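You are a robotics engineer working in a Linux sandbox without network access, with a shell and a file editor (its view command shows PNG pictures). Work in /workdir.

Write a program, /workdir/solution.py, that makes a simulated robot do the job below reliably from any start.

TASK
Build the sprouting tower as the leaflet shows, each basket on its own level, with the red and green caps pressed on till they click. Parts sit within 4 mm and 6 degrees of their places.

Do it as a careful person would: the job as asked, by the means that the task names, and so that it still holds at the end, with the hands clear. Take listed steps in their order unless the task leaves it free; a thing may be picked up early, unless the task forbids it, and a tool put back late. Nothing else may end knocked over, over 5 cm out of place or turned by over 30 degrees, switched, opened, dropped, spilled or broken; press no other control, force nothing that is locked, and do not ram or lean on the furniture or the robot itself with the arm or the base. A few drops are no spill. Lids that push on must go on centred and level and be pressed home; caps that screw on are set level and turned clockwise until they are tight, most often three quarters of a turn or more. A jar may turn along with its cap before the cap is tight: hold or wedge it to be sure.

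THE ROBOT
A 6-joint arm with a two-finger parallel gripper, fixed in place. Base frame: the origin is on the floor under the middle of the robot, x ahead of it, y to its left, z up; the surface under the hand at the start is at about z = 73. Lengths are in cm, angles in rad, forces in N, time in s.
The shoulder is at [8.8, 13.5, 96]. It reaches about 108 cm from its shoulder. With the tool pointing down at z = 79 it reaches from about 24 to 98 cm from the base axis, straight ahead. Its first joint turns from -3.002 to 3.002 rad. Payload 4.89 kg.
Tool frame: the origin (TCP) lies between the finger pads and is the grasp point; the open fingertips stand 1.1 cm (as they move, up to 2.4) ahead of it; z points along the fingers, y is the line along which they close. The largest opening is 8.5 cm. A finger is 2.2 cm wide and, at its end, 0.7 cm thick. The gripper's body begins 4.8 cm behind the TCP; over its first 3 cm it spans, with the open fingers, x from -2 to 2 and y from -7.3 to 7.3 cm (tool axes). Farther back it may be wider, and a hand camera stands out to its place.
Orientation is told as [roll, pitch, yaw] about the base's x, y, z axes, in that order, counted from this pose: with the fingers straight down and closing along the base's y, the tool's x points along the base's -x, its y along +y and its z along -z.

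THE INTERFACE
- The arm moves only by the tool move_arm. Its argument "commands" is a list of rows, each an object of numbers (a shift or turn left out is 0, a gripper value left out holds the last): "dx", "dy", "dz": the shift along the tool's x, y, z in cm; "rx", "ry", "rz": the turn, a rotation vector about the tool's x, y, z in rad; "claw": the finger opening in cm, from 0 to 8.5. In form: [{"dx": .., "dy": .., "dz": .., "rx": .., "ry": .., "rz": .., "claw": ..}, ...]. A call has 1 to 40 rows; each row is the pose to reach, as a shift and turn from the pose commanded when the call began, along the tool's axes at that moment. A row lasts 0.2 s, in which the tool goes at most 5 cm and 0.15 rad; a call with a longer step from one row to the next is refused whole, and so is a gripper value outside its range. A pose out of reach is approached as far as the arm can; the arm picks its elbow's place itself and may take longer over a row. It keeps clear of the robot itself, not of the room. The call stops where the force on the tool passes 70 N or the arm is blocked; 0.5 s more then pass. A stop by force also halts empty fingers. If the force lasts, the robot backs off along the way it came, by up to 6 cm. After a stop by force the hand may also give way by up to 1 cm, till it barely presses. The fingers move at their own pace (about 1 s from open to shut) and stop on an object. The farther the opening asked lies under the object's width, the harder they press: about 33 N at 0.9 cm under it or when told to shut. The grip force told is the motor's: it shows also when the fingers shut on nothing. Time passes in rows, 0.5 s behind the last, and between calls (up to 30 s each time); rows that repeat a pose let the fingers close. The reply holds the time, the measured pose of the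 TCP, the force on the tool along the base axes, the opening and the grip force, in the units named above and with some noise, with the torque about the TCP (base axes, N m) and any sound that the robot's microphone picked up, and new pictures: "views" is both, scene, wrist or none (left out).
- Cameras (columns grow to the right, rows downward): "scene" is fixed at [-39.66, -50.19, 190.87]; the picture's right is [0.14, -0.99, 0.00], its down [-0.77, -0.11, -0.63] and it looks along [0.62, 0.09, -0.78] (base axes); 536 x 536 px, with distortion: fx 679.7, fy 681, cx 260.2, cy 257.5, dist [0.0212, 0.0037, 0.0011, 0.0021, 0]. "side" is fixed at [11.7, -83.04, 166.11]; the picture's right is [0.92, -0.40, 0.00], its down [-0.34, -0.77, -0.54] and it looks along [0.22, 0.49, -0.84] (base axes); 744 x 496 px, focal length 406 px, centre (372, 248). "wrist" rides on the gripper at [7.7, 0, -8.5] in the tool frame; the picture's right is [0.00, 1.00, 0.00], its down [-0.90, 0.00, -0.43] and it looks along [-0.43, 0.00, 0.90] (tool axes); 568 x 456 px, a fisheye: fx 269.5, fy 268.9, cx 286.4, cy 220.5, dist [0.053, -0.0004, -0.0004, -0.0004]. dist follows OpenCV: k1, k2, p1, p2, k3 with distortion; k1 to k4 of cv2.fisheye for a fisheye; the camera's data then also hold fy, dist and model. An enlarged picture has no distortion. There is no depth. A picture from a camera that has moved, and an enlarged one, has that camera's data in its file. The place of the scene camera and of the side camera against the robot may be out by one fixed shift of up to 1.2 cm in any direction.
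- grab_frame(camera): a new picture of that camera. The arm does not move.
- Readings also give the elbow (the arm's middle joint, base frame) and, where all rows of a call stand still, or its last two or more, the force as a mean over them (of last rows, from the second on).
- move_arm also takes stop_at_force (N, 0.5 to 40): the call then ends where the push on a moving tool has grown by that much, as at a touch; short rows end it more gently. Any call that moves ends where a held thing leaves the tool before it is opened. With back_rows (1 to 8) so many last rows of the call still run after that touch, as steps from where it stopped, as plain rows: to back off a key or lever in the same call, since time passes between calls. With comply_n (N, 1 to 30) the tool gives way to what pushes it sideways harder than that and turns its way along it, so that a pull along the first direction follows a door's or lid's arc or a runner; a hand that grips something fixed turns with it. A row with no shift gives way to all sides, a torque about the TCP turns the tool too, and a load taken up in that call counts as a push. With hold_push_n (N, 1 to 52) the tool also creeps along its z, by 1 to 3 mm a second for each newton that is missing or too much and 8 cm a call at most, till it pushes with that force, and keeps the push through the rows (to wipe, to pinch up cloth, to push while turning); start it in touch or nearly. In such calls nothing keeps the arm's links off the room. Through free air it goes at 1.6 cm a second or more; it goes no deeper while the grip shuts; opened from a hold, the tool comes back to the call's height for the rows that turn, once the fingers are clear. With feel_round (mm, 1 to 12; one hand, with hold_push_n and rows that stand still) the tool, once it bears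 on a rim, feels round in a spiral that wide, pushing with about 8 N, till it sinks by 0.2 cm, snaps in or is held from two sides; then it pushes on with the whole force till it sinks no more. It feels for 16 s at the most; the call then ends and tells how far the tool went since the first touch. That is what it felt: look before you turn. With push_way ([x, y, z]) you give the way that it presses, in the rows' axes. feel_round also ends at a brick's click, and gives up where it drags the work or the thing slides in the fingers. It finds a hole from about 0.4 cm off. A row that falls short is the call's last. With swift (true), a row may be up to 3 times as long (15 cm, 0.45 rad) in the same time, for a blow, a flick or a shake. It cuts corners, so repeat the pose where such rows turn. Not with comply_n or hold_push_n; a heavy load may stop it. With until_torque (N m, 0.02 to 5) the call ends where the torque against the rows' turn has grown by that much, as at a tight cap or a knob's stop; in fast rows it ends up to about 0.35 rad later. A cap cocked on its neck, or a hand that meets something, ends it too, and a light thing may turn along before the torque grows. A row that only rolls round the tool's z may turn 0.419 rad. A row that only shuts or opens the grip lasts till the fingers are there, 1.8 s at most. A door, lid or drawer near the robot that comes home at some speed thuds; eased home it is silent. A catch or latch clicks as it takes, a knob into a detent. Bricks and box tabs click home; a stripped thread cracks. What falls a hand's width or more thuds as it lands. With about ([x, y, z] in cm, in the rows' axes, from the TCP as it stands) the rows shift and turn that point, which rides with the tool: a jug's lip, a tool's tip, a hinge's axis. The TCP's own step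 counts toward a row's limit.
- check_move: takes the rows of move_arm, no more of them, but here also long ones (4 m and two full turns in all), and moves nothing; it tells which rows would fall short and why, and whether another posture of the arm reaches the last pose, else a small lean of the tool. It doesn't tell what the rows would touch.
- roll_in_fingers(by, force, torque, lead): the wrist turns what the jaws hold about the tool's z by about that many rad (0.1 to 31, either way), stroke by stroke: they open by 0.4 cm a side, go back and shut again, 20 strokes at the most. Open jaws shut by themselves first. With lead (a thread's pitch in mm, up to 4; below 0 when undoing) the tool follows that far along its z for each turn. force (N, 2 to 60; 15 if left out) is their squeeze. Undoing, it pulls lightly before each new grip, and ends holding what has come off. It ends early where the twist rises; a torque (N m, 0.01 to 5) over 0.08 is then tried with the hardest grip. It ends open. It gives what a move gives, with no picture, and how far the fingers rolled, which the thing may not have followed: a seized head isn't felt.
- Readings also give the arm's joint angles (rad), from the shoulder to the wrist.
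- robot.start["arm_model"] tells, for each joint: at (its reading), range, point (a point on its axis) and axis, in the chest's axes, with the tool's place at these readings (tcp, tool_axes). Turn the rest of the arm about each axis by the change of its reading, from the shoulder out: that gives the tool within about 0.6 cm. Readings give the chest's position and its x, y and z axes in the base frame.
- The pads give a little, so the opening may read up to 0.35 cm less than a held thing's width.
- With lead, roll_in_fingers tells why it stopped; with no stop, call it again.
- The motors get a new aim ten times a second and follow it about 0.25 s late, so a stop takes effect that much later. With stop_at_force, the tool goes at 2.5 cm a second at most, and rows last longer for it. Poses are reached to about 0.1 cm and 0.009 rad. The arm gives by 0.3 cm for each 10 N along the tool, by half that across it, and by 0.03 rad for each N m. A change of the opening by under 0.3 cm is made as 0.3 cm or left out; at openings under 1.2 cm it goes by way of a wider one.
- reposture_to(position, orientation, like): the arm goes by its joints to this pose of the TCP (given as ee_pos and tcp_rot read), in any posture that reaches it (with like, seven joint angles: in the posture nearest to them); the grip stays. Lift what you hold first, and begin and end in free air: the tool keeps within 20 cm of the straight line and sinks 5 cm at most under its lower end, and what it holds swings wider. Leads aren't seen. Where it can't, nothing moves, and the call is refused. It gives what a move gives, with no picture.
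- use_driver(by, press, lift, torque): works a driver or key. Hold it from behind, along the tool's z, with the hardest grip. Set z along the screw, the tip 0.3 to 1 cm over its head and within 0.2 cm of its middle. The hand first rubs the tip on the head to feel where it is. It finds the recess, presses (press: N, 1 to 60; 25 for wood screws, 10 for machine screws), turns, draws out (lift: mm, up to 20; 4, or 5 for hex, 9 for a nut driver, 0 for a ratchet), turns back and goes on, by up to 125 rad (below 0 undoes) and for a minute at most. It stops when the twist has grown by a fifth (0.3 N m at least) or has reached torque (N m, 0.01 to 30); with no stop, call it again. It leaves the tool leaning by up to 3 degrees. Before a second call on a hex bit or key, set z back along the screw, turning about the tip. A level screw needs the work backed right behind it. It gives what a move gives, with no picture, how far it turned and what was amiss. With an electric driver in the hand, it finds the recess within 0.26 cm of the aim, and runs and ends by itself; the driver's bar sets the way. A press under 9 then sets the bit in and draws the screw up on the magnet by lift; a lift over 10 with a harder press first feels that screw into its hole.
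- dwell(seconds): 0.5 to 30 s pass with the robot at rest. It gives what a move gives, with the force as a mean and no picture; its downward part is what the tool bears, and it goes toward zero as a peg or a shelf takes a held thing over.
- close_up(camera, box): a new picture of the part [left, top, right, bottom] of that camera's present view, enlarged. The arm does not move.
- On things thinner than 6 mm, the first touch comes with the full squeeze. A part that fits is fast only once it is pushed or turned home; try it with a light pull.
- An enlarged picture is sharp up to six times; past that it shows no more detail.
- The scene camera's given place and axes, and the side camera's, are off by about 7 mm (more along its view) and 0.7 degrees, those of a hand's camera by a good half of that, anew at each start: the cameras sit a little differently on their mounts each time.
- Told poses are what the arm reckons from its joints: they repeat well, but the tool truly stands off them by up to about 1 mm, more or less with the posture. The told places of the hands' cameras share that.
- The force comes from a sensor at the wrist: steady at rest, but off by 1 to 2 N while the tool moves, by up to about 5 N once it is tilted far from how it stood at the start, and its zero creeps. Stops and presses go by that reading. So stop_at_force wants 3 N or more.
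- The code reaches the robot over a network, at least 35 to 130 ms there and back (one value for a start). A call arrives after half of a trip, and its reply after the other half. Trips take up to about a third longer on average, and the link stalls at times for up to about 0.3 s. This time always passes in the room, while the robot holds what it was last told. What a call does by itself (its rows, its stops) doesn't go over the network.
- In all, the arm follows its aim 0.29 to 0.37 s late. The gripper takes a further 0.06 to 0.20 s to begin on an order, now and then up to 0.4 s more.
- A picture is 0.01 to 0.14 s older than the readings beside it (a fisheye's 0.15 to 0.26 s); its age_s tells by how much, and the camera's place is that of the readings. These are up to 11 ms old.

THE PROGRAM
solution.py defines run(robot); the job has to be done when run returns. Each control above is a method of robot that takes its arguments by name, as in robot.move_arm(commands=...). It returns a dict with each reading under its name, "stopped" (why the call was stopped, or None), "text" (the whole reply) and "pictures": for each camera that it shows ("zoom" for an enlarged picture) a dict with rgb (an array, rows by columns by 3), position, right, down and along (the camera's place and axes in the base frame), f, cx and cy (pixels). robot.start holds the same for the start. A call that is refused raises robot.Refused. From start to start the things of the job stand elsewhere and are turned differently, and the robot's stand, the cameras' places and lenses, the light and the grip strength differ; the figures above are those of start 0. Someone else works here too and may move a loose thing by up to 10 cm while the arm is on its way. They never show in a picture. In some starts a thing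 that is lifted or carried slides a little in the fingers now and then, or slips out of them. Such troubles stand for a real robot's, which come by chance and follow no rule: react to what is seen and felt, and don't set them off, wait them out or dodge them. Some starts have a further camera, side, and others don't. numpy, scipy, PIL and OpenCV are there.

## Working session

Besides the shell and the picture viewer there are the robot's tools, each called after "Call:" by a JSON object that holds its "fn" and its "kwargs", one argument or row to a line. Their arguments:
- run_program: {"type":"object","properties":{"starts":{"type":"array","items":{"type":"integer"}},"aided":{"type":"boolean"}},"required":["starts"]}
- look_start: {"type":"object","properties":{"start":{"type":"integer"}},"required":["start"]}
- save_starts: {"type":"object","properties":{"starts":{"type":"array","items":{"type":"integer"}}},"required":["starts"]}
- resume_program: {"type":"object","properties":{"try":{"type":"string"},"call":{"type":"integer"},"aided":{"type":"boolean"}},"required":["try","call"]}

Start 0 reads:
time: 0.0
ee_pos: [55.95, 3.2, 107.54]
tcp_rot: [0.0, -0.002, 0.0]
force: [0.0, 0.0, 0.0]
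wrist_torque: [0.0, 0.0, 0.0]
width: 8.53
finger_force: 0.1
joint angles: [-0.208, -0.01, 0.0, 1.754, 1.745, 1.571, -0.208]
elbow: [5.7, 0.82, 138.5]
chest position: [-0.0, 0.01, 95.99]
chest axes: [[1.0, 0.0, 0.0], [0.0, 1.0, 0.0], [0.0, 0.0, 1.0]]
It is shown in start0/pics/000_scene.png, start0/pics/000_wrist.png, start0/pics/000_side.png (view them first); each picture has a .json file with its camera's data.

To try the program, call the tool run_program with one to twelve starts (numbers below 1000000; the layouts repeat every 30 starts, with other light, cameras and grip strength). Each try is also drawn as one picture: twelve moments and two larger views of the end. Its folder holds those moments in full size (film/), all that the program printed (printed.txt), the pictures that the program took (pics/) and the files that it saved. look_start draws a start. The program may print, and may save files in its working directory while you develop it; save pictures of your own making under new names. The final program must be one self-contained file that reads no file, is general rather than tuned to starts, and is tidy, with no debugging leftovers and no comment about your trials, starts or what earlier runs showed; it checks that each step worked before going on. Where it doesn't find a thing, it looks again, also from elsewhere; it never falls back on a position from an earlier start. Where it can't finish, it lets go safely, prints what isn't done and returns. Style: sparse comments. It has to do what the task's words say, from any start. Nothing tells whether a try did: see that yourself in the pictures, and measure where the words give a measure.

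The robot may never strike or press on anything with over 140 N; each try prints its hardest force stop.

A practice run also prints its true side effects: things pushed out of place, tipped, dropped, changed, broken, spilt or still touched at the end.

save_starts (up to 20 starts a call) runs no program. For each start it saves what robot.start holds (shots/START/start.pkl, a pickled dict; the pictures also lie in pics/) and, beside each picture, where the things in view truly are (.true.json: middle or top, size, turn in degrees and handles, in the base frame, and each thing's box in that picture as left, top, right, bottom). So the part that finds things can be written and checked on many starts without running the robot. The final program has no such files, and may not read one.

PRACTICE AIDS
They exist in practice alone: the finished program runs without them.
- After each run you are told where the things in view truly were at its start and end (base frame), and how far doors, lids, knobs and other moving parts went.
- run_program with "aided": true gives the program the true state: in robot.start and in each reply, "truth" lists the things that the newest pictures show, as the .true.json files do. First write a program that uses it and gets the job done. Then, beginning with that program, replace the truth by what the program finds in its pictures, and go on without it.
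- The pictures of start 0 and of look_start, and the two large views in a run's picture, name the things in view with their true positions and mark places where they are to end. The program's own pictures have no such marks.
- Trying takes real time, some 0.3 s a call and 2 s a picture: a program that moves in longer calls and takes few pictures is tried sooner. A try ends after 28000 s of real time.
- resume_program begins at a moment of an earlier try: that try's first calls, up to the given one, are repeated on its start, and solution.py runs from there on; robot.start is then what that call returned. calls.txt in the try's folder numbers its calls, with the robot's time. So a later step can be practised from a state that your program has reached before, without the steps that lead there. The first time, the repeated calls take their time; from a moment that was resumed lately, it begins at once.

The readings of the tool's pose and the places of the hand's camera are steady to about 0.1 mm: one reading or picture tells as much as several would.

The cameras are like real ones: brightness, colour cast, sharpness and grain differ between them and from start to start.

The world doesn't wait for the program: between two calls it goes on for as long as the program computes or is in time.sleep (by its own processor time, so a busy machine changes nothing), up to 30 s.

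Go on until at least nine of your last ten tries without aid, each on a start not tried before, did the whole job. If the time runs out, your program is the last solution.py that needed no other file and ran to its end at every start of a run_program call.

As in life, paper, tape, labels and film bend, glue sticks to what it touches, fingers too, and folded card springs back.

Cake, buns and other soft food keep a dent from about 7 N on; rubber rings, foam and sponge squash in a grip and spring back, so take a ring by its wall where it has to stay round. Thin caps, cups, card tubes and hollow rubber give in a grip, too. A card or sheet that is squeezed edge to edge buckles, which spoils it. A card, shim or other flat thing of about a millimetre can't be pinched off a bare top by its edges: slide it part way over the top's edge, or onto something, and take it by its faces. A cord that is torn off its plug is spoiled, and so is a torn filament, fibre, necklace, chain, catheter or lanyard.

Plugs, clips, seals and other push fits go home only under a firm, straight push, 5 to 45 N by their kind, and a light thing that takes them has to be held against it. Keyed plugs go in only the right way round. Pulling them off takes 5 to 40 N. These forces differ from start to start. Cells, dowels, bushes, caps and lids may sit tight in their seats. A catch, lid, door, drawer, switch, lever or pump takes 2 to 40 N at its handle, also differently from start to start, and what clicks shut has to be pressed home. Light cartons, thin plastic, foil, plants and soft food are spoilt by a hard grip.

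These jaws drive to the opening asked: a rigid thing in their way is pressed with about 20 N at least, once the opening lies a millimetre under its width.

```bash
cd /workdir; ls -laR . | head -50; cat start0/pics/*.json; nproc; python3 -c "import cv2, scipy, numpy, sys; print(cv2.__version__, scipy.__version__, numpy.__version__, sys.version)"
```

```text
.:
total 16
drwxr-xr-x  4 agent agent 4096 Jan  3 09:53 .
drwxr-xr-x 22 root  root  4096 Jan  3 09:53 ..
drwxr-xr-x  2 agent agent 4096 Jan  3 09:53 pics
drwxr-xr-x  3 agent agent 4096 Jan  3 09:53 start0

./pics:
total 8
drwxr-xr-x 2 agent agent 4096 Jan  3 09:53 .
drwxr-xr-x 4 agent agent 4096 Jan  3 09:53 ..

./start0:
total 12
drwxr-xr-x 3 agent agent 4096 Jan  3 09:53 .
drwxr-xr-x 4 agent agent 4096 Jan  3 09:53 ..
drwxr-xr-x 2 agent agent 4096 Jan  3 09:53 pics

./start0/pics:
total 1488
drwxr-xr-x 2 agent agent   4096 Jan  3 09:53 .
drwxr-xr-x 3 agent agent   4096 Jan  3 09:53 ..
-rw-r--r-- 1 agent agent    275 Jan  1  1970 000_scene.json
-rw-r--r-- 1 agent agent 439731 Jan  1  1970 000_scene.png
-rw-r--r-- 1 agent agent    193 Jan  1  1970 000_side.json
-rw-r--r-- 1 agent agent 627227 Jan  1  1970 000_side.png
-rw-r--r-- 1 agent agent    269 Jan  1  1970 000_wrist.json
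-rw-r--r-- 1 agent agent 428839 Jan  1  1970 000_wrist.png
{"position": [-39.66, -50.19, 190.87], "right": [0.1367, -0.9906, 0.0], "down": [-0.7722, -0.1065, -0.6264], "along": [0.6206, 0.0856, -0.7795], "f": 679.7, "cx": 260.2, "cy": 257.5, "fy": 681.0, "dist": [0.0212, 0.0037, 0.0011, 0.0021, 0], "model": "radial", "age_s": 0.041}{"position": [11.7, -83.04, 166.11], "right": [0.9154, -0.4025, 0.0], "down": [-0.3387, -0.7705, -0.54], "along": [0.2173, 0.4943, -0.8417], "f": 405.5, "cx": 372.0, "cy": 248.0, "age_s": 0.03}{"position": [48.2, 3.18, 115.91], "right": [-0.0022, 1.0, -0.0007], "down": [0.9024, 0.0023, 0.4309], "along": [0.4309, 0.0004, -0.9024], "f": 269.5, "cx": 286.4, "cy": 220.5, "fy": 268.9, "dist": [0.053, -0.0004, -0.0004, -0.0004], "model": "fisheye", "age_s": 0.237}2
4.12.0 1.16.1 2.3.5 3.13.15 (main, Aug  5 2026, 12:25:43) [GCC 15.3.0]
```

View /workdir/start0/pics/000_scene.png

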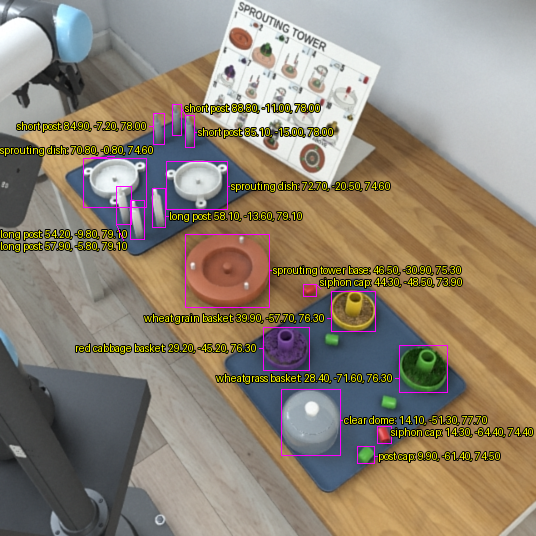

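View /workdir/start0/pics/000_wrist.png

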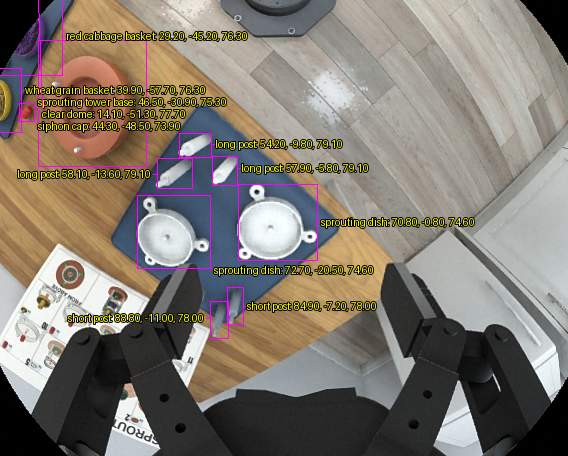

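View /workdir/start0/pics/000_side.png

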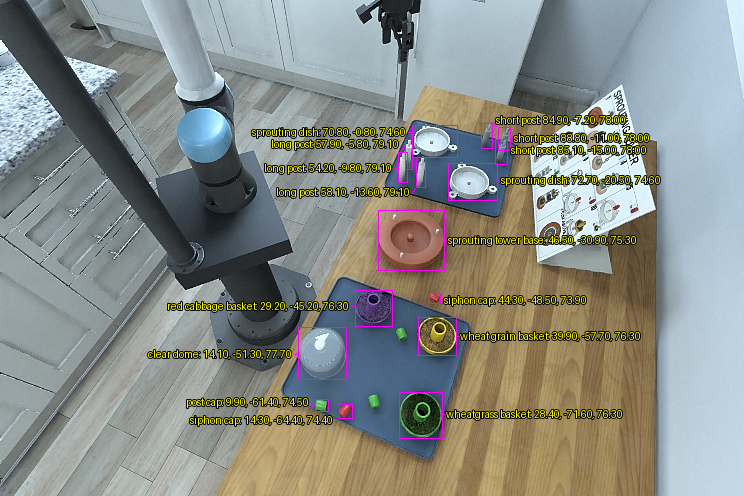

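Call:
{"fn": "save_starts", "kwargs": {
  "starts": [0,1,2,3,4,5,6,7,8,9,10,11,12,13,14,15,16,17,18,19]
}}

```text
shots/0: start.pkl, pics/000_scene.true.json, pics/000_wrist.true.json, pics/000_side.true.json
shots/1: start.pkl, pics/000_scene.true.json, pics/000_wrist.true.json, pics/000_side.true.json
shots/2: start.pkl, pics/000_scene.true.json, pics/000_wrist.true.json, pics/000_side.true.json
shots/3: start.pkl, pics/000_scene.true.json, pics/000_wrist.true.json, pics/000_side.true.json
shots/4: start.pkl, pics/000_scene.true.json, pics/000_wrist.true.json, pics/000_side.true.json
shots/5: start.pkl, pics/000_scene.true.json, pics/000_wrist.true.json, pics/000_side.true.json
shots/6: start.pkl, pics/000_scene.true.json, pics/000_wrist.true.json, pics/000_side.true.json
shots/7: start.pkl, pics/000_scene.true.json, pics/000_wrist.true.json, pics/000_side.true.json
shots/8: start.pkl, pics/000_scene.true.json, pics/000_wrist.true.json, pics/000_side.true.json
shots/9: start.pkl, pics/000_scene.true.json, pics/000_wrist.true.json, pics/000_side.true.json
shots/10: start.pkl, pics/000_scene.true.json, pics/000_wrist.true.json, pics/000_side.true.json
shots/11: start.pkl, pics/000_scene.true.json, pics/000_wrist.true.json, pics/000_side.true.json
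shots/12: start.pkl, pics/000_scene.true.json, pics/000_wrist.true.json, pics/000_side.true.json
shots/13: start.pkl, pics/000_scene.true.json, pics/000_wrist.true.json, pics/000_side.true.json
shots/14: start.pkl, pics/000_scene.true.json, pics/000_wrist.true.json, pics/000_side.true.json
shots/15: start.pkl, pics/000_scene.true.json, pics/000_wrist.true.json, pics/000_side.true.json
shots/16: start.pkl, pics/000_scene.true.json, pics/000_wrist.true.json, pics/000_side.true.json
shots/17: start.pkl, pics/000_scene.true.json, pics/000_wrist.true.json, pics/000_side.true.json
shots/18: start.pkl, pics/000_scene.true.json, pics/000_wrist.true.json, pics/000_side.true.json
shots/19: start.pkl, pics/000_scene.true.json, pics/000_wrist.true.json, pics/000_side.true.json
```

```bash
cd /workdir; cat > solution.py <<'E'
import pickle
def run(robot):
    s=robot.start
    print({k:v for k,v in s.items() if k not in('pictures',)})
    r=robot.close_up(camera='scene', box=[195,0,390,195])
    print(r['text'])
    print({k:v for k,v in r['pictures']['zoom'].items() if k!='rgb'})
    for b in ([195,0,305,110],[280,10,390,120],[195,70,305,180],[265,90,375,200],[175,220,285,330],[60,140,170,250],[130,80,240,190],[250,270,390,410],[270,370,410,510],[340,330,450,440]):
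        r=robot.close_up(camera='scene', box=b)
    r=robot.close_up(camera='side', box=[520,70,680,280])
E
```

```text
(no output)
```

Call:
{"fn": "run_program", "kwargs": {
  "starts": [0],
  "aided": true
}}

```text
start 0: the program ran to its end; ended at 1 s after 12 calls; force stops 0; side effects: none; picture: runs/002_start0/film.png
truly, at the start (base frame, cm): sprouting tower base middle [46.5, -30.9, 75.3], turned 13.0 degrees; wheatgrass basket middle [28.4, -71.6, 76.3], turned 178.0 degrees; long post middle [54.2, -9.8, 79.1], turned -133.0 degrees; long post middle [58.1, -13.6, 79.1], turned -133.0 degrees; long post middle [57.9, -5.8, 79.1], turned -133.0 degrees; sprouting dish middle [70.8, -0.8, 74.6], turned -133.0 degrees; red cabbage basket middle [29.2, -45.2, 76.3], turned 150.0 degrees; short post middle [88.8, -11.0, 78.0], turned -133.0 degrees; short post middle [84.9, -7.2, 78.0], turned -133.0 degrees; short post middle [85.1, -15.0, 78.0], turned -133.0 degrees; sprouting dish middle [72.7, -20.5, 74.6], turned -133.0 degrees; wheat grain basket middle [39.9, -57.7, 76.3], turned -136.0 degrees; clear dome middle [14.1, -51.3, 77.7], turned -61.0 degrees; siphon cap middle [14.3, -64.4, 74.4], turned 109.0 degrees; siphon cap middle [44.3, -48.5, 73.9], turned 35.0 degrees; post cap middle [9.9, -61.4, 74.5], turned -124.0 degrees
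truly, at the end (base frame, cm): sprouting tower base middle [46.5, -30.9, 75.3], turned 13.0 degrees; wheatgrass basket middle [28.4, -71.6, 76.3], turned 178.0 degrees; long post middle [54.2, -9.8, 79.1], turned -133.0 degrees; long post middle [58.1, -13.6, 79.1], turned -133.0 degrees; long post middle [57.9, -5.8, 79.1], turned -133.0 degrees; sprouting dish middle [70.8, -0.8, 74.6], turned -133.0 degrees; red cabbage basket middle [29.2, -45.2, 76.3], turned 150.0 degrees; short post middle [88.8, -11.0, 78.0], turned -133.0 degrees; short post middle [84.9, -7.2, 78.0], turned -133.0 degrees; short post middle [85.1, -15.0, 78.0], turned -133.0 degrees; sprouting dish middle [72.7, -20.5, 74.6], turned -133.0 degrees; wheat grain basket middle [39.9, -57.7, 76.3], turned -136.0 degrees; clear dome middle [14.1, -51.3, 77.7], turned -61.0 degrees; siphon cap middle [14.3, -64.4, 74.4], turned 109.0 degrees; siphon cap middle [44.3, -48.5, 73.9], turned 35.0 degrees; post cap middle [9.9, -61.4, 74.5], turned -124.0 degrees
}, {'name': 'sprouting dish', 'centre': [70.8, -0.8, 74.6], 'size': [14.7, 13.8, 2.2], 'yaw': -133.0, 'tilt': 0, 'foot_top_z': [73.5, 75.7]}, {'name': 'red cabbage basket', 'centre': [29.2, -45.2, 76.3], 'size': [8.8, 8.8, 5.6], 'yaw': 150.0, 'tilt': 0, 'foot_top_z': [73.5, 79.1]}, {'name': 'short post', 'centre': [88.8, -11.0, 78.0], 'size': [1.8, 1.7, 9.0], 'yaw': -133.0, 'tilt': 0, 'foot_top_z': [73.5, 82.5]}, {'name': 'short post', 'centre': [84.9, -7.2, 78.0], 'size': [1.8, 1.7, 9.0], 'yaw': -133.0, 'tilt': 0, 'foot_top_z': [73.5, 82.5]}, {'name': 'short post', 'centre': [85.1, -15.0, 78.0], 'size': [1.8, 1.7, 9.0], 'yaw': -133.0, 'tilt': 0, 'foot_top_z': [73.5, 82.5]}, {'name': 'sprouting dish', 'centre': [72.7, -20.5, 74.6], 'size': [14.7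, 13.8, 2.2], 'yaw': -133.0, 'tilt': 0, 'foot_top_z': [73.5, 75.7]}, {'name': 'wheat grain basket', 'centre': [39.9, -57.7, 76.3], 'size': [8.8, 8.8, 5.6], 'yaw': -136.0, 'tilt': 0, 'foot_top_z': [73.5, 79.1]}, {'name': 'clear dome', 'centre': [14.1, -51.3, 77.7], 'size': [10.2, 10.2, 8.4], 'yaw': -61.0, 'tilt': 0, 'foot_top_z': [73.5, 81.9]}, {'name': 'siphon cap', 'centre': [14.3, -64.4, 74.4], 'size': [1.8, 1.7, 2.4], 'yaw': 109.0, 'tilt': 90, 'foot_top_z': [73.5, 75.2]}, {'name': 'siphon cap', 'centre': [44.3, -48.5, 73.9], 'size': [1.8, 1.7, 2.4], 'yaw': 35.0, 'tilt': 90, 'foot_top_z': [72.6, 75.1]}, {'name': 'post cap', 'centre': [9.9, -61.4, 74.5], 'size': [2.0, 1.9, 2.4], 'yaw': -124.0, 'tilt': 90, 'foot_top_z': [73.5, 75.4]}], 'arm_model': {'at': [-0.20735, -0.00995, 0.0, 1.7544, 1.7455, 1.57062, -0.20735], 'range': [[-2.96706, 2.96706], [-1.65806, 1.95477], [0.0, 0.0], [0.03491, 2.86234], [-1.15192, 4.76475], [-2.96706, 2.96706], [-3.05433, 3.05433]], 'point': [[6.0, 0.0, 0.0], [8.84, 13.5, 0.0], [8.84, 13.5, 0.0], [5.73, 0.77, 42.5], [43.51, -7.18, 35.73], [46.13, 5.25, 35.73], [55.93, 3.19, 25.74]], 'axis': [[0.0, 0.0, 1.0], [0.2059, 0.9786, 0.0], [0.0, 0.0, 0.0], [0.2059, 0.9786, 0.0], [-0.2059, -0.9786, 0.0], [-0.9786, 0.2059, -0.001], [0.0011, 0.0, -1.0]], 'slides': [False, False, False, False, False, False, False], 'tcp': [55.94, 3.19, 11.53], 'tool_axes': [[-1.0, 0.0001, -0.0011], [0.0001, 1.0, 0.0], [0.0011, 0.0, -1.0]]}}
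2.75 times; it has an f, cx and cy of its own
{'position': array([-39.66, -50.19, 190.87]), 'right': array([ 0.1367, -0.9906,  0.    ]), 'down': array([-0.7722, -0.1065, -0.6264]), 'along': array([ 0.6206,  0.0856, -0.7795]), 'f': 1870.6, 'cx': 179.4, 'cy': 706.7, 'age_s': 0.035}
```

```bash
cd /workdir; ls -R runs | head -60; head -c 3500 runs/002_start0/printed.txt; echo; cat shots/0/pics/000_scene.true.json | head -c 1500
```

```text
runs:
002_start0

runs/002_start0:
calls.txt
film
film.png
pics
printed.txt
solution.py

runs/002_start0/film:
00_0s.png
01_0s.png
02_0s.png
03_0s.png
04_0s.png
05_0s.png
06_1s.png
07_1s.png
08_1s.png
09_1s.png
10_1s.png
11_1s.png

runs/002_start0/pics:
000_scene.json
000_scene.png
000_side.json
000_side.png
000_wrist.json
000_wrist.png
001_zoom.json
001_zoom.png
002_zoom.json
002_zoom.png
003_zoom.json
003_zoom.png
004_zoom.json
004_zoom.png
005_zoom.json
005_zoom.png
006_zoom.json
006_zoom.png
007_zoom.json
007_zoom.png
008_zoom.json
008_zoom.png
009_zoom.json
009_zoom.png
010_zoom.json
010_zoom.png
011_zoom.json
011_zoom.png
012_zoom.json
012_zoom.png
{'stopped': None, 'text': 'time: 0.0\nee_pos: [55.95, 3.2, 107.54]\ntcp_rot: [0.0, -0.002, 0.0]\nforce: [0.0, 0.0, 0.0]\nwrist_torque: [0.0, 0.0, 0.0]\nwidth: 8.53\nfinger_force: 0.1\njoint angles: [-0.208, -0.01, 0.0, 1.754, 1.745, 1.571, -0.208]\nelbow: [5.7, 0.82, 138.5]\nchest position: [-0.0, 0.01, 95.99]\nchest axes: [[1.0, 0.0, 0.0], [0.0, 1.0, 0.0], [0.0, 0.0, 1.0]]', 'time': 0.0, 'ee_pos': [55.95, 3.2, 107.54], 'tcp_rot': [0.0, -0.002, 0.0], 'force': [0.0, 0.0, 0.0], 'wrist_torque': [0.0, 0.0, 0.0], 'width': 8.53, 'finger_force': 0.1, 'joint angles': [-0.208, -0.01, 0.0, 1.754, 1.745, 1.571, -0.208], 'elbow': [5.7, 0.82, 138.5], 'chest position': [-0.0, 0.01, 95.99], 'chest axes':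 [[1.0, 0.0, 0.0], [0.0, 1.0, 0.0], [0.0, 0.0, 1.0]], 'truth': [{'name': 'sprouting tower base', 'centre': [46.5, -30.9, 75.3], 'size': [17.6, 17.6, 4.7], 'yaw': 13.0, 'tilt': 0, 'foot_top_z': [73.0, 77.7]}, {'name': 'wheatgrass basket', 'centre': [28.4, -71.6, 76.3], 'size': [8.8, 8.8, 5.6], 'yaw': 178.0, 'tilt': 0, 'foot_top_z': [73.5, 79.1]}, {'name': 'long post', 'centre': [54.2, -9.8, 79.1], 'size': [1.8, 1.7, 11.2], 'yaw': -133.0, 'tilt': 0, 'foot_top_z': [73.5, 84.7]}, {'name': 'long post', 'centre': [58.1, -13.6, 79.1], 'size': [1.8, 1.7, 11.2], 'yaw': -133.0, 'tilt': 0, 'foot_top_z': [73.5, 84.7]}, {'name': 'long post', 'centre': [57.9, -5.8, 79.1], 'size': [1.8, 1.7, 11.2], 'yaw': -133.0, 'tilt': 0, 'foot_top_z': [73.5, 84.7]}, {'name': 'sprouting dish', 'centre': [70.8, -0.8, 74.6], 'size': [14.7, 13.8, 2.2], 'yaw': -133.0, 'tilt': 0, 'foot_top_z': [73.5, 75.7]}, {'name': 'red cabbage basket', 'centre': [29.2, -45.2, 76.3], 'size': [8.8, 8.8, 5.6], 'yaw': 150.0, 'tilt': 0, 'foot_top_z': [73.5, 79.1]}, {'name': 'short post', 'centre': [88.8, -11.0, 78.0], 'size': [1.8, 1.7, 9.0], 'yaw': -133.0, 'tilt': 0, 'foot_top_z': [73.5, 82.5]}, {'name': 'short post', 'centre': [84.9, -7.2, 78.0], 'size': [1.8, 1.7, 9.0], 'yaw': -133.0, 'tilt': 0, 'foot_top_z': [73.5, 82.5]}, {'name': 'short post', 'centre': [85.1, -15.0, 78.0], 'size': [1.8, 1.7, 9.0], 'yaw': -133.0, 'tilt': 0, 'foot_top_z': [73.5, 82.5]}, {'name': 'sprouting dish', 'centre': [72.7, -20.5, 74.6], 'size': [14.7, 13.8, 2.2], 'yaw': -133.0, 'tilt': 0, 'foot_top_z': [73.5, 75.7]}, {'name': 'wheat grain basket', 'centre': [39.9, -57.7, 76.3], 'size': [8.8, 8.8, 5.6], 'yaw': -136.0, 'tilt': 0, 'foot_top_z': [73.5, 79.1]}, {'name': 'clear dome', 'centre': [14.1, -51.3, 77.7], 'size': [10.2, 10.2, 8.4], 'yaw': -61.0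, 'tilt': 0, 'foot_top_z': [73.5, 81.9]}, {'name': 'siphon cap', 'centre': [14.3, -64.4, 74.4], 'size': [1.8, 1.7, 2.4], 'yaw': 109.0, 'tilt': 90, 'foot_top_z': [73.5, 75.2]}, {'name': 'siphon cap', 'centre': [44.3, -48.5, 73.9], 'size': [1.8, 1.7, 2.4], 'yaw': 35.0, 'tilt': 90, 'foot_top_z': [72.6, 75.1]}, {'name': 'post cap', 'centre': [9.9, -61.4, 74.5], 'size': [2.0, 1.9, 2.4], 'yaw': -124.0, 'tilt': 90, 'foot_top_z': [73.5, 75.4]}], 'arm_model': {'at': [-0.20735, -0.00995, 0.0, 1.7544, 1.7455, 1.57062, -0.20735], 'range': [[-2.96706, 2.96706], [-1.65806, 1.95477], [0.0, 0.0], [0.03491, 2.86234], [-1.15192, 4.76475], [-2.96706, 2.96706], [-3.05433, 3.05433]], 'point': [[6.0, 0.0, 0.0], [8.84, 13.5, 0.0], [8.84, 13.5, 0.0], [5.73, 0.77, 42.5], [43.51, -7.18, 35.73], [46.13, 5.25, 35.73], [55.93, 3.19, 25.74]], 'axis': [[0.0, 0.0, 1.0], [0.2059, 0.9786, 0.0], [0.0, 0.0, 0.0], [0.2059, 0.9786, 0.0], [-0.2059, -0.9786, 0.0], [-0.9786, 0.2059, -0.001], [0.0011, 0.0, -1.0]], 'slides': 
{"time_s": 0.0, "things": [{"name": "sprouting tower base", "centre": [46.5, -30.9, 75.3], "size": [17.6, 17.6, 4.7], "yaw": 13.0, "tilt": 0, "foot_top_z": [73.0, 77.7], "box": [185, 234, 269, 307]}, {"name": "wheatgrass basket", "centre": [28.4, -71.6, 76.3], "size": [8.8, 8.8, 5.6], "yaw": 178.0, "tilt": 0, "foot_top_z": [73.5, 79.1], "box": [399, 345, 447, 392]}, {"name": "long post", "centre": [54.2, -9.8, 79.1], "size": [1.8, 1.7, 11.2], "yaw": -133.0, "tilt": 0, "foot_top_z": [73.5, 84.7], "box": [130, 200, 144, 239]}, {"name": "long post", "centre": [58.1, -13.6, 79.1], "size": [1.8, 1.7, 11.2], "yaw": -133.0, "tilt": 0, "foot_top_z": [73.5, 84.7], "box": [152, 188, 165, 227]}, {"name": "long post", "centre": [57.9, -5.8, 79.1], "size": [1.8, 1.7, 11.2], "yaw": -133.0, "tilt": 0, "foot_top_z":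 [73.5, 84.7], "box": [116, 186, 131, 224]}, {"name": "sprouting dish", "centre": [70.8, -0.8, 74.6], "size": [14.7, 13.8, 2.2], "yaw": -133.0, "tilt": 0, "foot_top_z": [73.5, 75.7], "box": [83, 158, 146, 207]}, {"name": "red cabbage basket", "centre": [29.2, -45.2, 76.3], "size": [8.8, 8.8, 5.6], "yaw": 150.0, "tilt": 0, "foot_top_z": [73.5, 79.1], "box": [263, 327, 309, 370]}, {"name": "short post", "centre": [88.8, -11.0, 78.0], "size": [1.8, 1.7, 9.0], "yaw": -133.0, "tilt": 0, "foot_top_z": [73.5, 82.5], "box": [172, 104, 181, 135]}, {"name": "short post", "centre": [84.9, -7.2, 78.0], "size": [1.8, 1.7, 9.0], "yaw": -133.0, "tilt": 0, "foot_top_z": [73.5, 82.5], "box": [153,
```

View /workdir/runs/002_start0/pics/001_zoom.png

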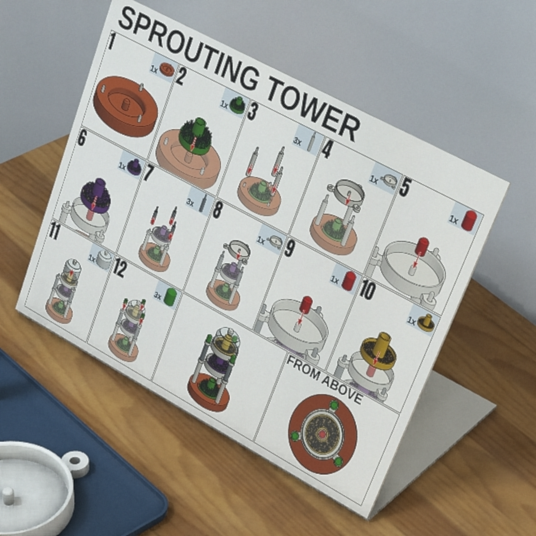

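```bash
cd /workdir; mkdir -p tmp; cat > mont.py <<'E'
import sys,cv2,numpy as np
def mont(out,files,cols=2,w=None):
    ims=[cv2.imread(f) if isinstance(f,str) else f for f in files]
    if w: ims=[cv2.resize(i,(w,int(i.shape[0]*w/i.shape[1])),interpolation=cv2.INTER_AREA if w<i.shape[1] else cv2.INTER_CUBIC) for i in ims]
    H=max(i.shape[0] for i in ims);W=max(i.shape[1] for i in ims)
    rows=(len(ims)+cols-1)//cols
    M=np.zeros((rows*H,cols*W,3),np.uint8)
    for k,i in enumerate(ims):
        M[k//cols*H:k//cols*H+i.shape[0],k%cols*W:k%cols*W+i.shape[1]]=i
    cv2.imwrite(out,M)
if __name__=='__main__':
    mont(sys.argv[1],sys.argv[4:],int(sys.argv[2]),int(sys.argv[3]) or None)
E
python3 mont.py tmp/a.png 2 0 runs/002_start0/pics/00[2-5]_zoom.png; python3 mont.py tmp/b.png 3 0 runs/002_start0/pics/00[6-9]_zoom.png runs/002_start0/pics/01[01]_zoom.png
```

```text
(no output)
```

View /workdir/tmp/a.png

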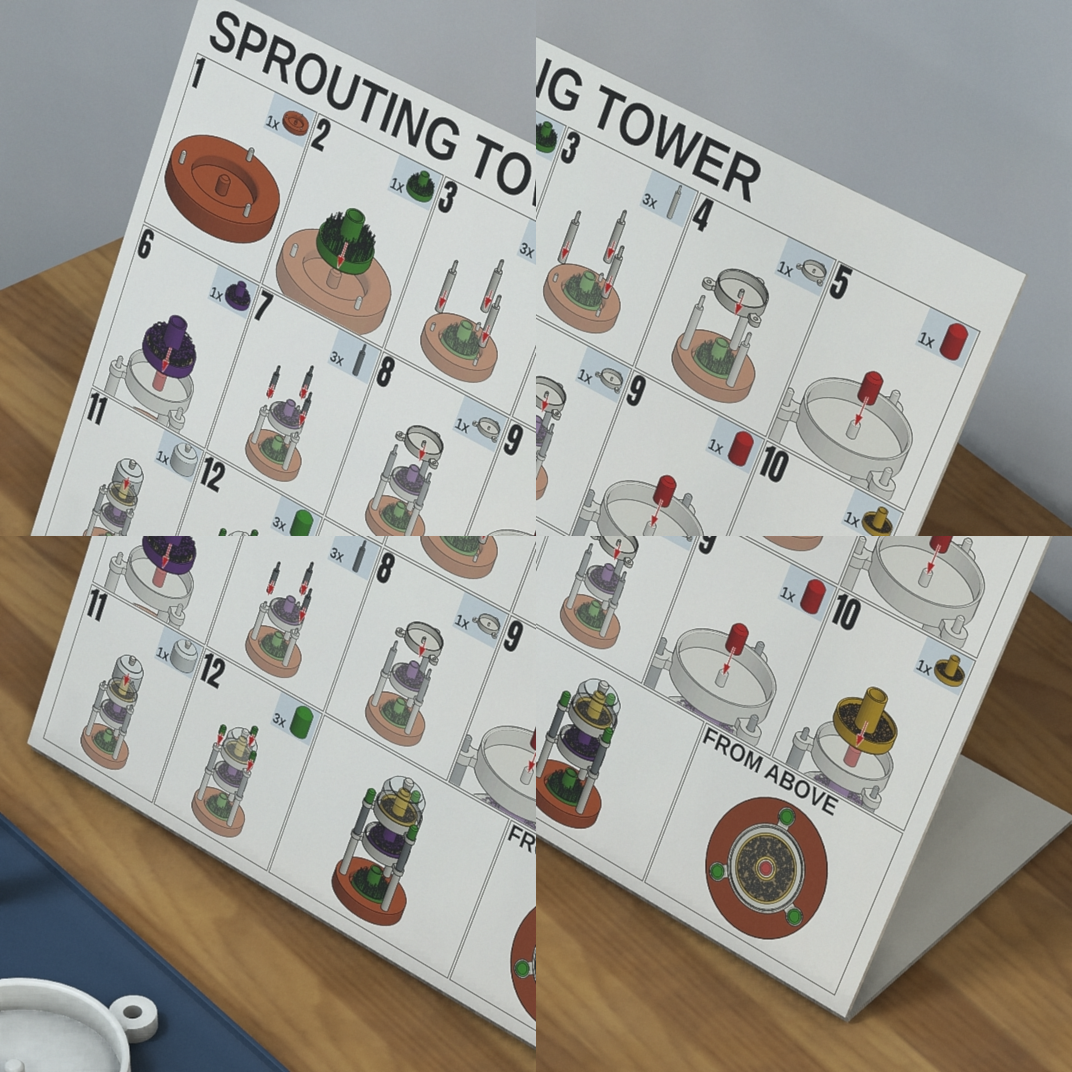

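View /workdir/tmp/b.png

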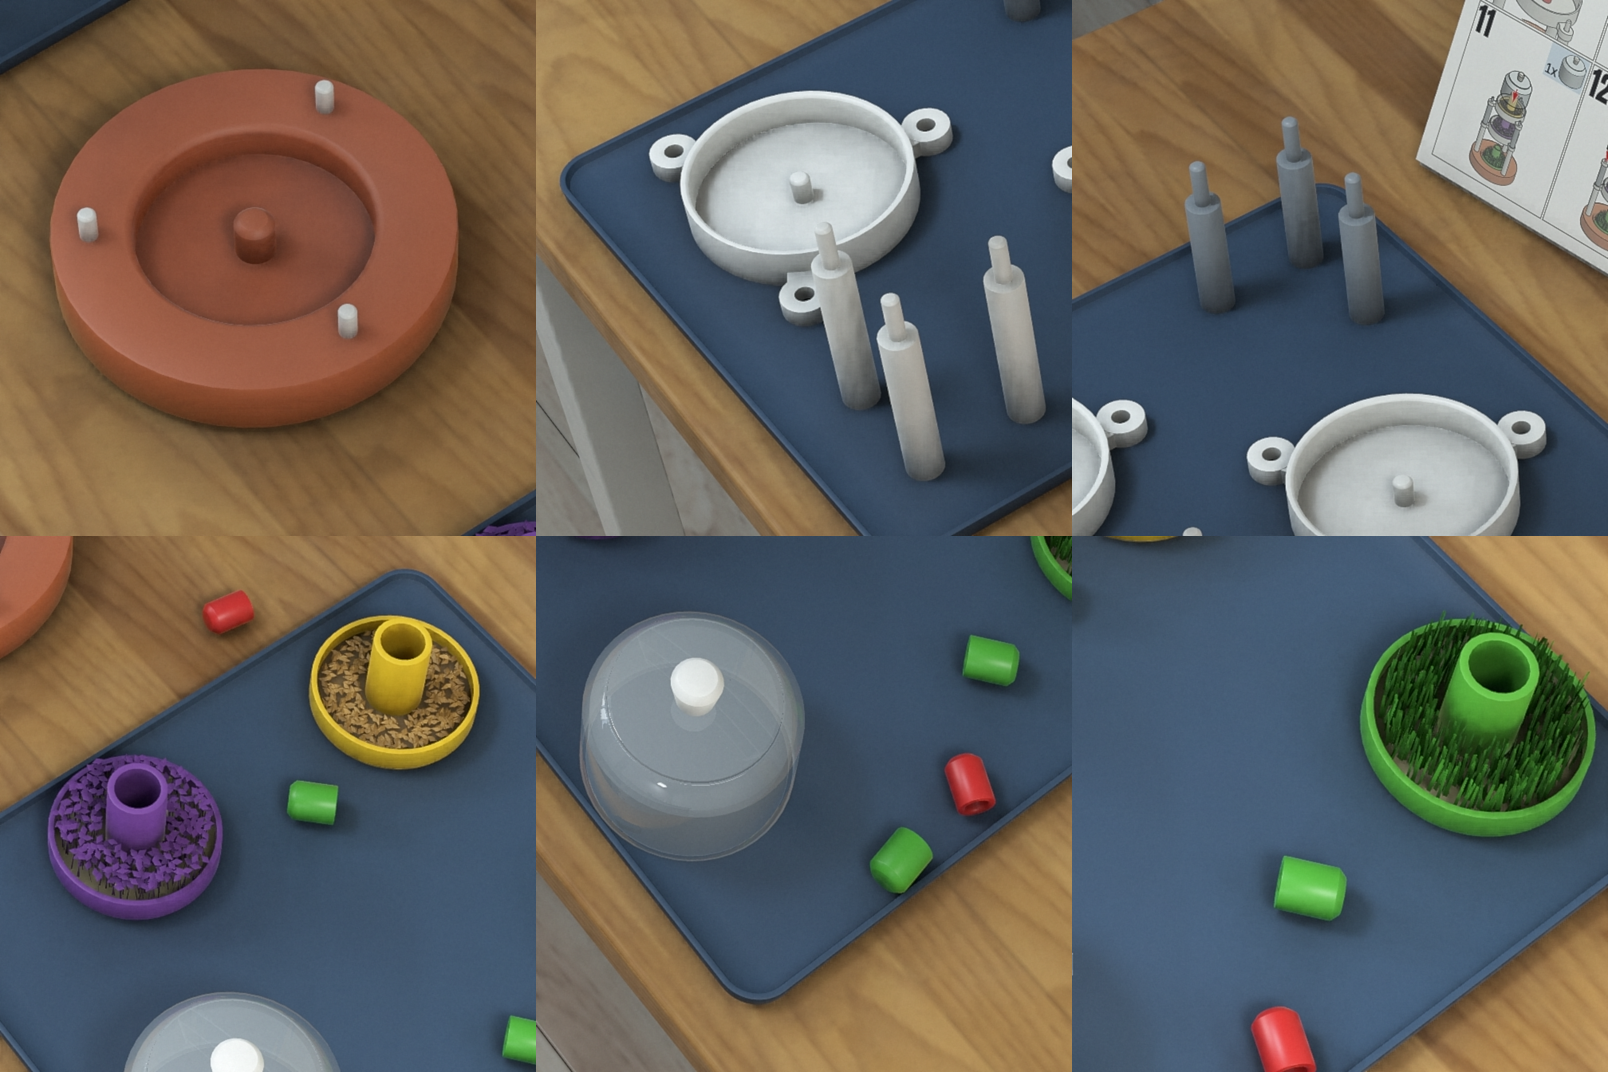

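```bash
cd /workdir; python3 mont.py tmp/a.png 3 0 shots/{1,2,3,4,5,6,7,8,9}/pics/000_scene.png;  python3 mont.py tmp/b.png 4 0 shots/{10,11,12,13,14,15,16,17,18,19}/pics/000_scene.png
cat > tr.py <<'E'
import json,glob,pickle,sys
for s in range(20):
    d=pickle.load(open(f'shots/{s}/start.pkl','rb'))
    print('==',s,d['ee_pos'],d['tcp_rot'],d['joint angles'],d['chest position'],d['arm_model']['point'][:2],{k:(v['rgb'].shape,v.get('model'),v['f']) for k,v in d['pictures'].items()})
    seen={}
    for f in sorted(glob.glob(f'shots/{s}/pics/*.true.json')):
        for t in json.load(open(f))['things']:
            seen[(t['name'],tuple(t['centre']))]=t
    if s<int(sys.argv[1]):
      for k,t in sorted(seen.items()):
        print('   ',t['name'],t['centre'],t['size'],t['yaw'],t['tilt'],t['foot_top_z'])
E
python3 tr.py 4
```

```text
== 0 [55.95, 3.2, 107.54] [0.0, -0.002, 0.0] [-0.208, -0.01, 0.0, 1.754, 1.745, 1.571, -0.208] [-0.0, 0.01, 95.99] [[6.0, 0.0, 0.0], [8.84, 13.5, 0.0]] {'scene': ((536, 536, 3), 'radial', 679.7), 'wrist': ((456, 568, 3), 'fisheye', 269.5), 'side': ((496, 744, 3), None, 405.5)}
    clear dome [14.1, -51.3, 77.7] [10.2, 10.2, 8.4] -61.0 0 [73.5, 81.9]
    long post [54.2, -9.8, 79.1] [1.8, 1.7, 11.2] -133.0 0 [73.5, 84.7]
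    long post [57.9, -5.8, 79.1] [1.8, 1.7, 11.2] -133.0 0 [73.5, 84.7]
    long post [58.1, -13.6, 79.1] [1.8, 1.7, 11.2] -133.0 0 [73.5, 84.7]
    post cap [9.9, -61.4, 74.5] [2.0, 1.9, 2.4] -124.0 90 [73.5, 75.4]
    red cabbage basket [29.2, -45.2, 76.3] [8.8, 8.8, 5.6] 150.0 0 [73.5, 79.1]
    short post [84.9, -7.2, 78.0] [1.8, 1.7, 9.0] -133.0 0 [73.5, 82.5]
    short post [85.1, -15.0, 78.0] [1.8, 1.7, 9.0] -133.0 0 [73.5, 82.5]
    short post [88.8, -11.0, 78.0] [1.8, 1.7, 9.0] -133.0 0 [73.5, 82.5]
    siphon cap [14.3, -64.4, 74.4] [1.8, 1.7, 2.4] 109.0 90 [73.5, 75.2]
    siphon cap [44.3, -48.5, 73.9] [1.8, 1.7, 2.4] 35.0 90 [72.6, 75.1]
    sprouting dish [70.8, -0.8, 74.6] [14.7, 13.8, 2.2] -133.0 0 [73.5, 75.7]
    sprouting dish [72.7, -20.5, 74.6] [14.7, 13.8, 2.2] -133.0 0 [73.5, 75.7]
    sprouting tower base [46.5, -30.9, 75.3] [17.6, 17.6, 4.7] 13.0 0 [73.0, 77.7]
    wheat grain basket [39.9, -57.7, 76.3] [8.8, 8.8, 5.6] -136.0 0 [73.5, 79.1]
    wheatgrass basket [28.4, -71.6, 76.3] [8.8, 8.8, 5.6] 178.0 0 [73.5, 79.1]
== 1 [22.11, -44.86, 104.62] [0.0, 0.0, 0.0] [-1.511, -0.054, 0.0, 1.873, 1.819, 1.571, -1.511] [0.01, 0.02, 95.99] [[6.0, 0.0, 0.0], [19.78, 0.83, 0.0]] {'scene': ((536, 536, 3), 'radial', 737.8), 'wrist': ((456, 568, 3), 'fisheye', 269.5), 'side': ((496, 744, 3), None, 520.4)}
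    clear dome [11.6, -43.1, 77.7] [10.2, 10.2, 8.4] -138.0 0 [73.5, 81.9]
    long post [52.0, 0.3, 79.1] [1.8, 1.7, 11.2] -133.0 0 [73.5, 84.7]
    long post [55.8, 4.3, 79.1] [1.8, 1.7, 11.2] -133.0 0 [73.5, 84.7]
    long post [56.1, -3.5, 79.1] [1.8, 1.7, 11.2] -133.0 0 [73.5, 84.7]
    post cap [28.8, -42.2, 74.5] [2.0, 1.9, 2.4] -20.0 90 [73.5, 75.4]
    red cabbage basket [21.2, -31.8, 76.3] [8.8, 8.8, 5.6] -102.0 0 [73.5, 79.1]
    short post [82.7, 3.2, 78.0] [1.8, 1.7, 9.0] -133.0 0 [73.5, 82.5]
    short post [83.0, -4.6, 78.0] [1.8, 1.7, 9.0] -133.0 0 [73.5, 82.5]
    short post [86.7, -0.5, 78.0] [1.8, 1.7, 9.0] -133.0 0 [73.5, 82.5]
    siphon cap [18.9, -54.7, 74.4] [1.8, 1.7, 2.4] 81.0 90 [73.5, 75.2]
    siphon cap [40.5, -41.9, 74.4] [1.8, 1.7, 2.4] 58.0 90 [73.5, 75.2]
    sprouting dish [68.5, 9.5, 74.6] [14.7, 13.8, 2.2] -133.0 0 [73.5, 75.7]
    sprouting dish [74.1, -11.3, 74.6] [14.7, 13.8, 2.2] 150.0 0 [73.5, 75.7]
    sprouting tower base [44.3, -20.9, 75.3] [17.6, 17.6, 4.7] 164.0 0 [73.0, 77.7]
    wheat grain basket [35.2, -49.7, 76.3] [8.8, 8.8, 5.6] -90.0 0 [73.5, 79.1]
    wheatgrass basket [25.1, -58.6, 76.3] [8.8, 8.8, 5.6] -138.0 0 [73.5, 79.1]
== 2 [55.93, 3.05, 101.86] [0.002, 0.0, -0.002] [-0.211, 0.024, 0.0, 1.869, 1.894, 1.569, -0.209] [0.01, -0.01, 95.99] [[6.0, 0.0, 0.0], [8.89, 13.49, 0.0]] {'scene': ((536, 536, 3), 'radial', 489.9), 'wrist': ((456, 568, 3), 'fisheye', 269.5), 'side': ((496, 744, 3), None, 469.0)}
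    clear dome [20.9, -56.2, 77.7] [10.2, 10.2, 8.4] -135.0 0 [73.5, 81.9]
    long post [62.5, -8.5, 79.1] [1.8, 1.7, 11.2] -136.0 0 [73.5, 84.7]
    long post [66.3, -12.5, 79.1] [1.8, 1.7, 11.2] -136.0 0 [73.5, 84.7]
    long post [66.5, -4.7, 79.1] [1.8, 1.7, 11.2] -136.0 0 [73.5, 84.7]
    post cap [40.7, -48.4, 74.5] [2.0, 1.9, 2.4] 62.0 90 [73.5, 75.4]
    red cabbage basket [33.2, -43.1, 76.3] [8.8, 8.8, 5.6] -135.0 0 [73.5, 79.1]
    short post [93.1, -15.1, 78.0] [1.8, 1.7, 9.0] -136.0 0 [73.5, 82.5]
    short post [93.3, -7.3, 78.0] [1.8, 1.7, 9.0] -136.0 0 [73.5, 82.5]
    short post [97.1, -11.3, 78.0] [1.8, 1.7, 9.0] -136.0 0 [73.5, 82.5]
    siphon cap [24.0, -46.5, 74.4] [1.8, 1.7, 2.4] 107.0 90 [73.5, 75.2]
    siphon cap [32.2, -76.0, 74.4] [1.8, 1.7, 2.4] -112.0 90 [73.5, 75.2]
    sprouting dish [79.5, -0.2, 74.6] [14.7, 13.8, 2.2] -136.0 0 [73.5, 75.7]
    sprouting dish [83.1, -19.8, 74.6] [14.7, 13.8, 2.2] 129.0 0 [73.5, 75.7]
    sprouting tower base [54.6, -32.6, 75.3] [17.6, 17.6, 4.7] -168.0 0 [73.0, 77.7]
    wheat grain basket [46.6, -57.9, 76.3] [8.8, 8.8, 5.6] 149.0 0 [73.5, 79.1]
    wheatgrass basket [39.2, -68.4, 76.3] [8.8, 8.8, 5.6] -15.0 0 [73.5, 79.1]
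== 3 [55.58, 6.98, 98.13] [0.002, 0.002, 0.002] [-0.133, 0.059, 0.0, 1.934, 1.99, 1.569, -0.134] [-0.02, 0.0, 96.01] [[6.0, 0.0, 0.0], [7.82, 13.68, 0.0]] {'scene': ((536, 536, 3), 'radial', 480.5), 'wrist': ((456, 568, 3), 'fisheye', 269.5), 'side': ((496, 744, 3), None, 530.2)}
    clear dome [25.0, -63.4, 77.7] [10.2, 10.2, 8.4] -118.0 0 [73.5, 81.9]
    long post [67.6, -12.4, 79.1] [1.8, 1.7, 11.2] -134.0 0 [73.5, 84.7]
    long post [71.5, -8.4, 79.1] [1.8, 1.7, 11.2] -134.0 0 [73.5, 84.7]
    long post [71.6, -16.2, 79.1] [1.8, 1.7, 11.2] -134.0 0 [73.5, 84.7]
    post cap [28.0, -77.5, 74.0] [2.0, 1.9, 2.4] -161.0 90 [72.7, 75.2]
    red cabbage basket [35.4, -46.4, 76.3] [8.8, 8.8, 5.6] 118.0 0 [73.5, 79.1]
    short post [98.4, -10.3, 78.0] [1.8, 1.7, 9.0] -134.0 0 [73.5, 82.5]
    short post [98.5, -18.0, 78.0] [1.8, 1.7, 9.0] -134.0 0 [73.5, 82.5]
    short post [102.3, -14.1, 78.0] [1.8, 1.7, 9.0] -134.0 0 [73.5, 82.5]
    siphon cap [43.0, -69.7, 74.4] [1.8, 1.7, 2.4] -136.0 90 [73.5, 75.2]
    siphon cap [56.7, -54.6, 73.9] [1.8, 1.7, 2.4] -146.0 90 [72.7, 75.0]
    sprouting dish [84.4, -3.6, 74.6] [14.7, 13.8, 2.2] -134.0 0 [73.5, 75.7]
    sprouting dish [86.0, -23.4, 74.6] [14.7, 13.8, 2.2] -134.0 0 [73.5, 75.7]
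    sprouting tower base [53.5, -34.4, 75.3] [17.6, 17.6, 4.7] 130.0 0 [73.0, 77.7]
    wheat grain basket [48.5, -61.7, 76.3] [8.8, 8.8, 5.6] -49.0 0 [73.5, 79.1]
    wheatgrass basket [38.5, -74.6, 76.3] [8.8, 8.8, 5.6] -135.0 0 [73.5, 79.1]
== 4 [61.21, 11.11, 98.23] [0.0, 0.0, 0.0] [-0.042, 0.202, 0.0, 1.766, 1.97, 1.571, -0.04] [-0.01, 0.01, 96.01] [[6.0, 0.0, 0.0], [6.57, 13.79, 0.0]] {'scene': ((536, 536, 3), 'radial', 493.7), 'wrist': ((456, 568, 3), 'fisheye', 269.5), 'side': ((496, 744, 3), None, 681.4)}
== 5 [25.91, -37.48, 100.99] [0.0, 0.0, 0.0] [-1.403, -0.161, 0.0, 2.061, 1.902, 1.571, -1.403] [0.01, -0.01, 96.01] [[6.0, 0.0, 0.0], [19.61, 2.3, 0.0]] {'scene': ((536, 536, 3), 'radial', 437.4), 'wrist': ((456, 568, 3), 'fisheye', 269.5), 'side': ((496, 744, 3), None, 681.4)}
== 6 [52.98, -10.67, 101.35] [0.0, -0.001, 0.0] [-0.504, -0.017, 0.0, 1.923, 1.908, 1.571, -0.504] [-0.02, -0.03, 96.0] [[6.0, 0.0, 0.0], [12.67, 12.08, 0.0]] {'scene': ((536, 536, 3), 'radial', 701.9), 'wrist': ((456, 568, 3), 'fisheye', 269.5), 'side': ((496, 744, 3), None, 681.4)}
== 7 [5.74, -45.08, 108.68] [0.0, 0.0, 0.0] [-1.878, -0.138, 0.0, 1.841, 1.705, 1.571, -1.878] [0.01, -0.0, 96.0] [[6.0, 0.0, 0.0], [19.15, -4.17, 0.0]] {'scene': ((536, 536, 3), 'radial', 394.9), 'wrist': ((456, 568, 3), 'fisheye', 269.5), 'side': ((496, 744, 3), None, 488.7)}
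== 8 [59.99, -0.76, 101.53] [0.0, 0.0, 0.002] [-0.265, 0.12, 0.0, 1.772, 1.894, 1.571, -0.265] [0.01, 0.01, 96.01] [[6.0, 0.0, 0.0], [9.61, 13.32, 0.0]] {'scene': ((536, 536, 3), 'radial', 626.2), 'wrist': ((456, 568, 3), 'fisheye', 269.5), 'side': ((496, 744, 3), None, 667.6)}
== 9 [9.96, -48.03, 104.81] [0.0, 0.0, 0.0] [-1.77, -0.04, 0.0, 1.855, 1.815, 1.571, -1.77] [-0.0, -0.0, 96.0] [[6.0, 0.0, 0.0], [19.53, -2.73, 0.0]] {'scene': ((536, 536, 3), 'radial', 726.9), 'wrist': ((456, 568, 3), 'fisheye', 269.5), 'side': ((496, 744, 3), None, 424.5)}
== 10 [45.92, -37.99, 100.66] [0.002, -0.002, -0.002] [-1.007, 0.154, 0.0, 1.758, 1.911, 1.569, -1.005] [0.02, 0.01, 95.99] [[6.0, 0.0, 0.0], [17.66, 7.38, 0.0]] {'scene': ((536, 536, 3), 'radial', 680.2), 'wrist': ((456, 568, 3), 'fisheye', 269.5), 'side': ((496, 744, 3), None, 681.4)}
== 11 [61.72, -17.53, 98.89] [0.0, 0.0, 0.0] [-0.536, 0.244, 0.0, 1.696, 1.941, 1.571, -0.536] [0.0, 0.0, 95.99] [[6.0, 0.0, 0.0], [13.05, 11.86, 0.0]] {'scene': ((536, 536, 3), 'radial', 615.0), 'wrist': ((456, 568, 3), 'fisheye', 269.5), 'side': ((496, 744, 3), None, 515.7)}
== 12 [37.26, -50.1, 103.09] [0.0, 0.0, 0.0] [-1.243, 0.229, 0.0, 1.602, 1.831, 1.571, -1.243] [0.01, 0.01, 96.02] [[6.0, 0.0, 0.0], [19.06, 4.46, 0.0]] {'scene': ((536, 536, 3), 'radial', 732.9), 'wrist': ((456, 568, 3), 'fisheye', 269.5), 'side': ((496, 744, 3), None, 422.9)}
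== 13 [22.23, -45.75, 103.86] [0.0, 0.0, 0.0] [-1.51, -0.026, 0.0, 1.866, 1.841, 1.571, -1.51] [-0.01, 0.0, 96.0] [[6.0, 0.0, 0.0], [19.77, 0.85, 0.0]] {'scene': ((536, 536, 3), 'radial', 737.8), 'wrist': ((456, 568, 3), 'fisheye', 269.5), 'side': ((496, 744, 3), None, 479.0)}
== 14 [26.86, -38.92, 108.03] [0.0, 0.0, 0.0] [-1.388, -0.159, 0.0, 1.876, 1.717, 1.571, -1.388] [0.03, -0.0, 96.01] [[6.0, 0.0, 0.0], [19.57, 2.52, 0.0]] {'scene': ((536, 536, 3), 'radial', 507.8), 'wrist': ((456, 568, 3), 'fisheye', 269.5), 'side': ((496, 744, 3), None, 681.4)}
== 15 [56.03, -0.85, 103.16] [0.002, 0.0, -0.002] [-0.288, 0.014, 0.0, 1.845, 1.859, 1.569, -0.288] [0.01, 0.01, 95.99] [[6.0, 0.0, 0.0], [9.93, 13.23, 0.0]] {'scene': ((536, 536, 3), 'radial', 635.8), 'wrist': ((456, 568, 3), 'fisheye', 269.5), 'side': ((496, 744, 3), None, 491.2)}
== 16 [15.73, -56.53, 108.05] [0.0, 0.0, 0.0] [-1.637, 0.166, 0.0, 1.55, 1.716, 1.571, -1.635] [-0.01, -0.0, 95.98] [[6.0, 0.0, 0.0], [19.77, -0.9, 0.0]] {'scene': ((536, 536, 3), 'radial', 491.9), 'wrist': ((456, 568, 3), 'fisheye', 269.5), 'side': ((496, 744, 3), None, 681.4)}
== 17 [59.52, -9.9, 99.47] [0.0, 0.0, 0.0] [-0.431, 0.148, 0.0, 1.798, 1.946, 1.571, -0.431] [-0.01, -0.01, 96.0] [[6.0, 0.0, 0.0], [11.77, 12.54, 0.0]] {'scene': ((536, 536, 3), 'radial', 481.2), 'wrist': ((456, 568, 3), 'fisheye', 269.5), 'side': ((496, 744, 3), None, 681.4)}
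== 18 [42.04, -26.73, 99.7] [0.0, 0.0, 0.0] [-0.941, -0.086, 0.0, 2.033, 1.948, 1.571, -0.941] [-0.01, 0.01, 96.02] [[6.0, 0.0, 0.0], [17.16, 8.12, 0.0]] {'scene': ((536, 536, 3), 'radial', 642.7), 'wrist': ((456, 568, 3), 'fisheye', 269.5), 'side': ((496, 744, 3), None, 473.3)}
== 19 [53.73, -18.9, 98.95] [0.0, 0.0, 0.0] [-0.641, 0.08, 0.0, 1.888, 1.97, 1.571, -0.641] [-0.0, 0.0, 96.03] [[6.0, 0.0, 0.0], [14.25, 11.06, 0.0]] {'scene': ((536, 536, 3), 'radial', 532.0), 'wrist': ((456, 568, 3), 'fisheye', 269.5), 'side': ((496, 744, 3), None, 681.4)}
```

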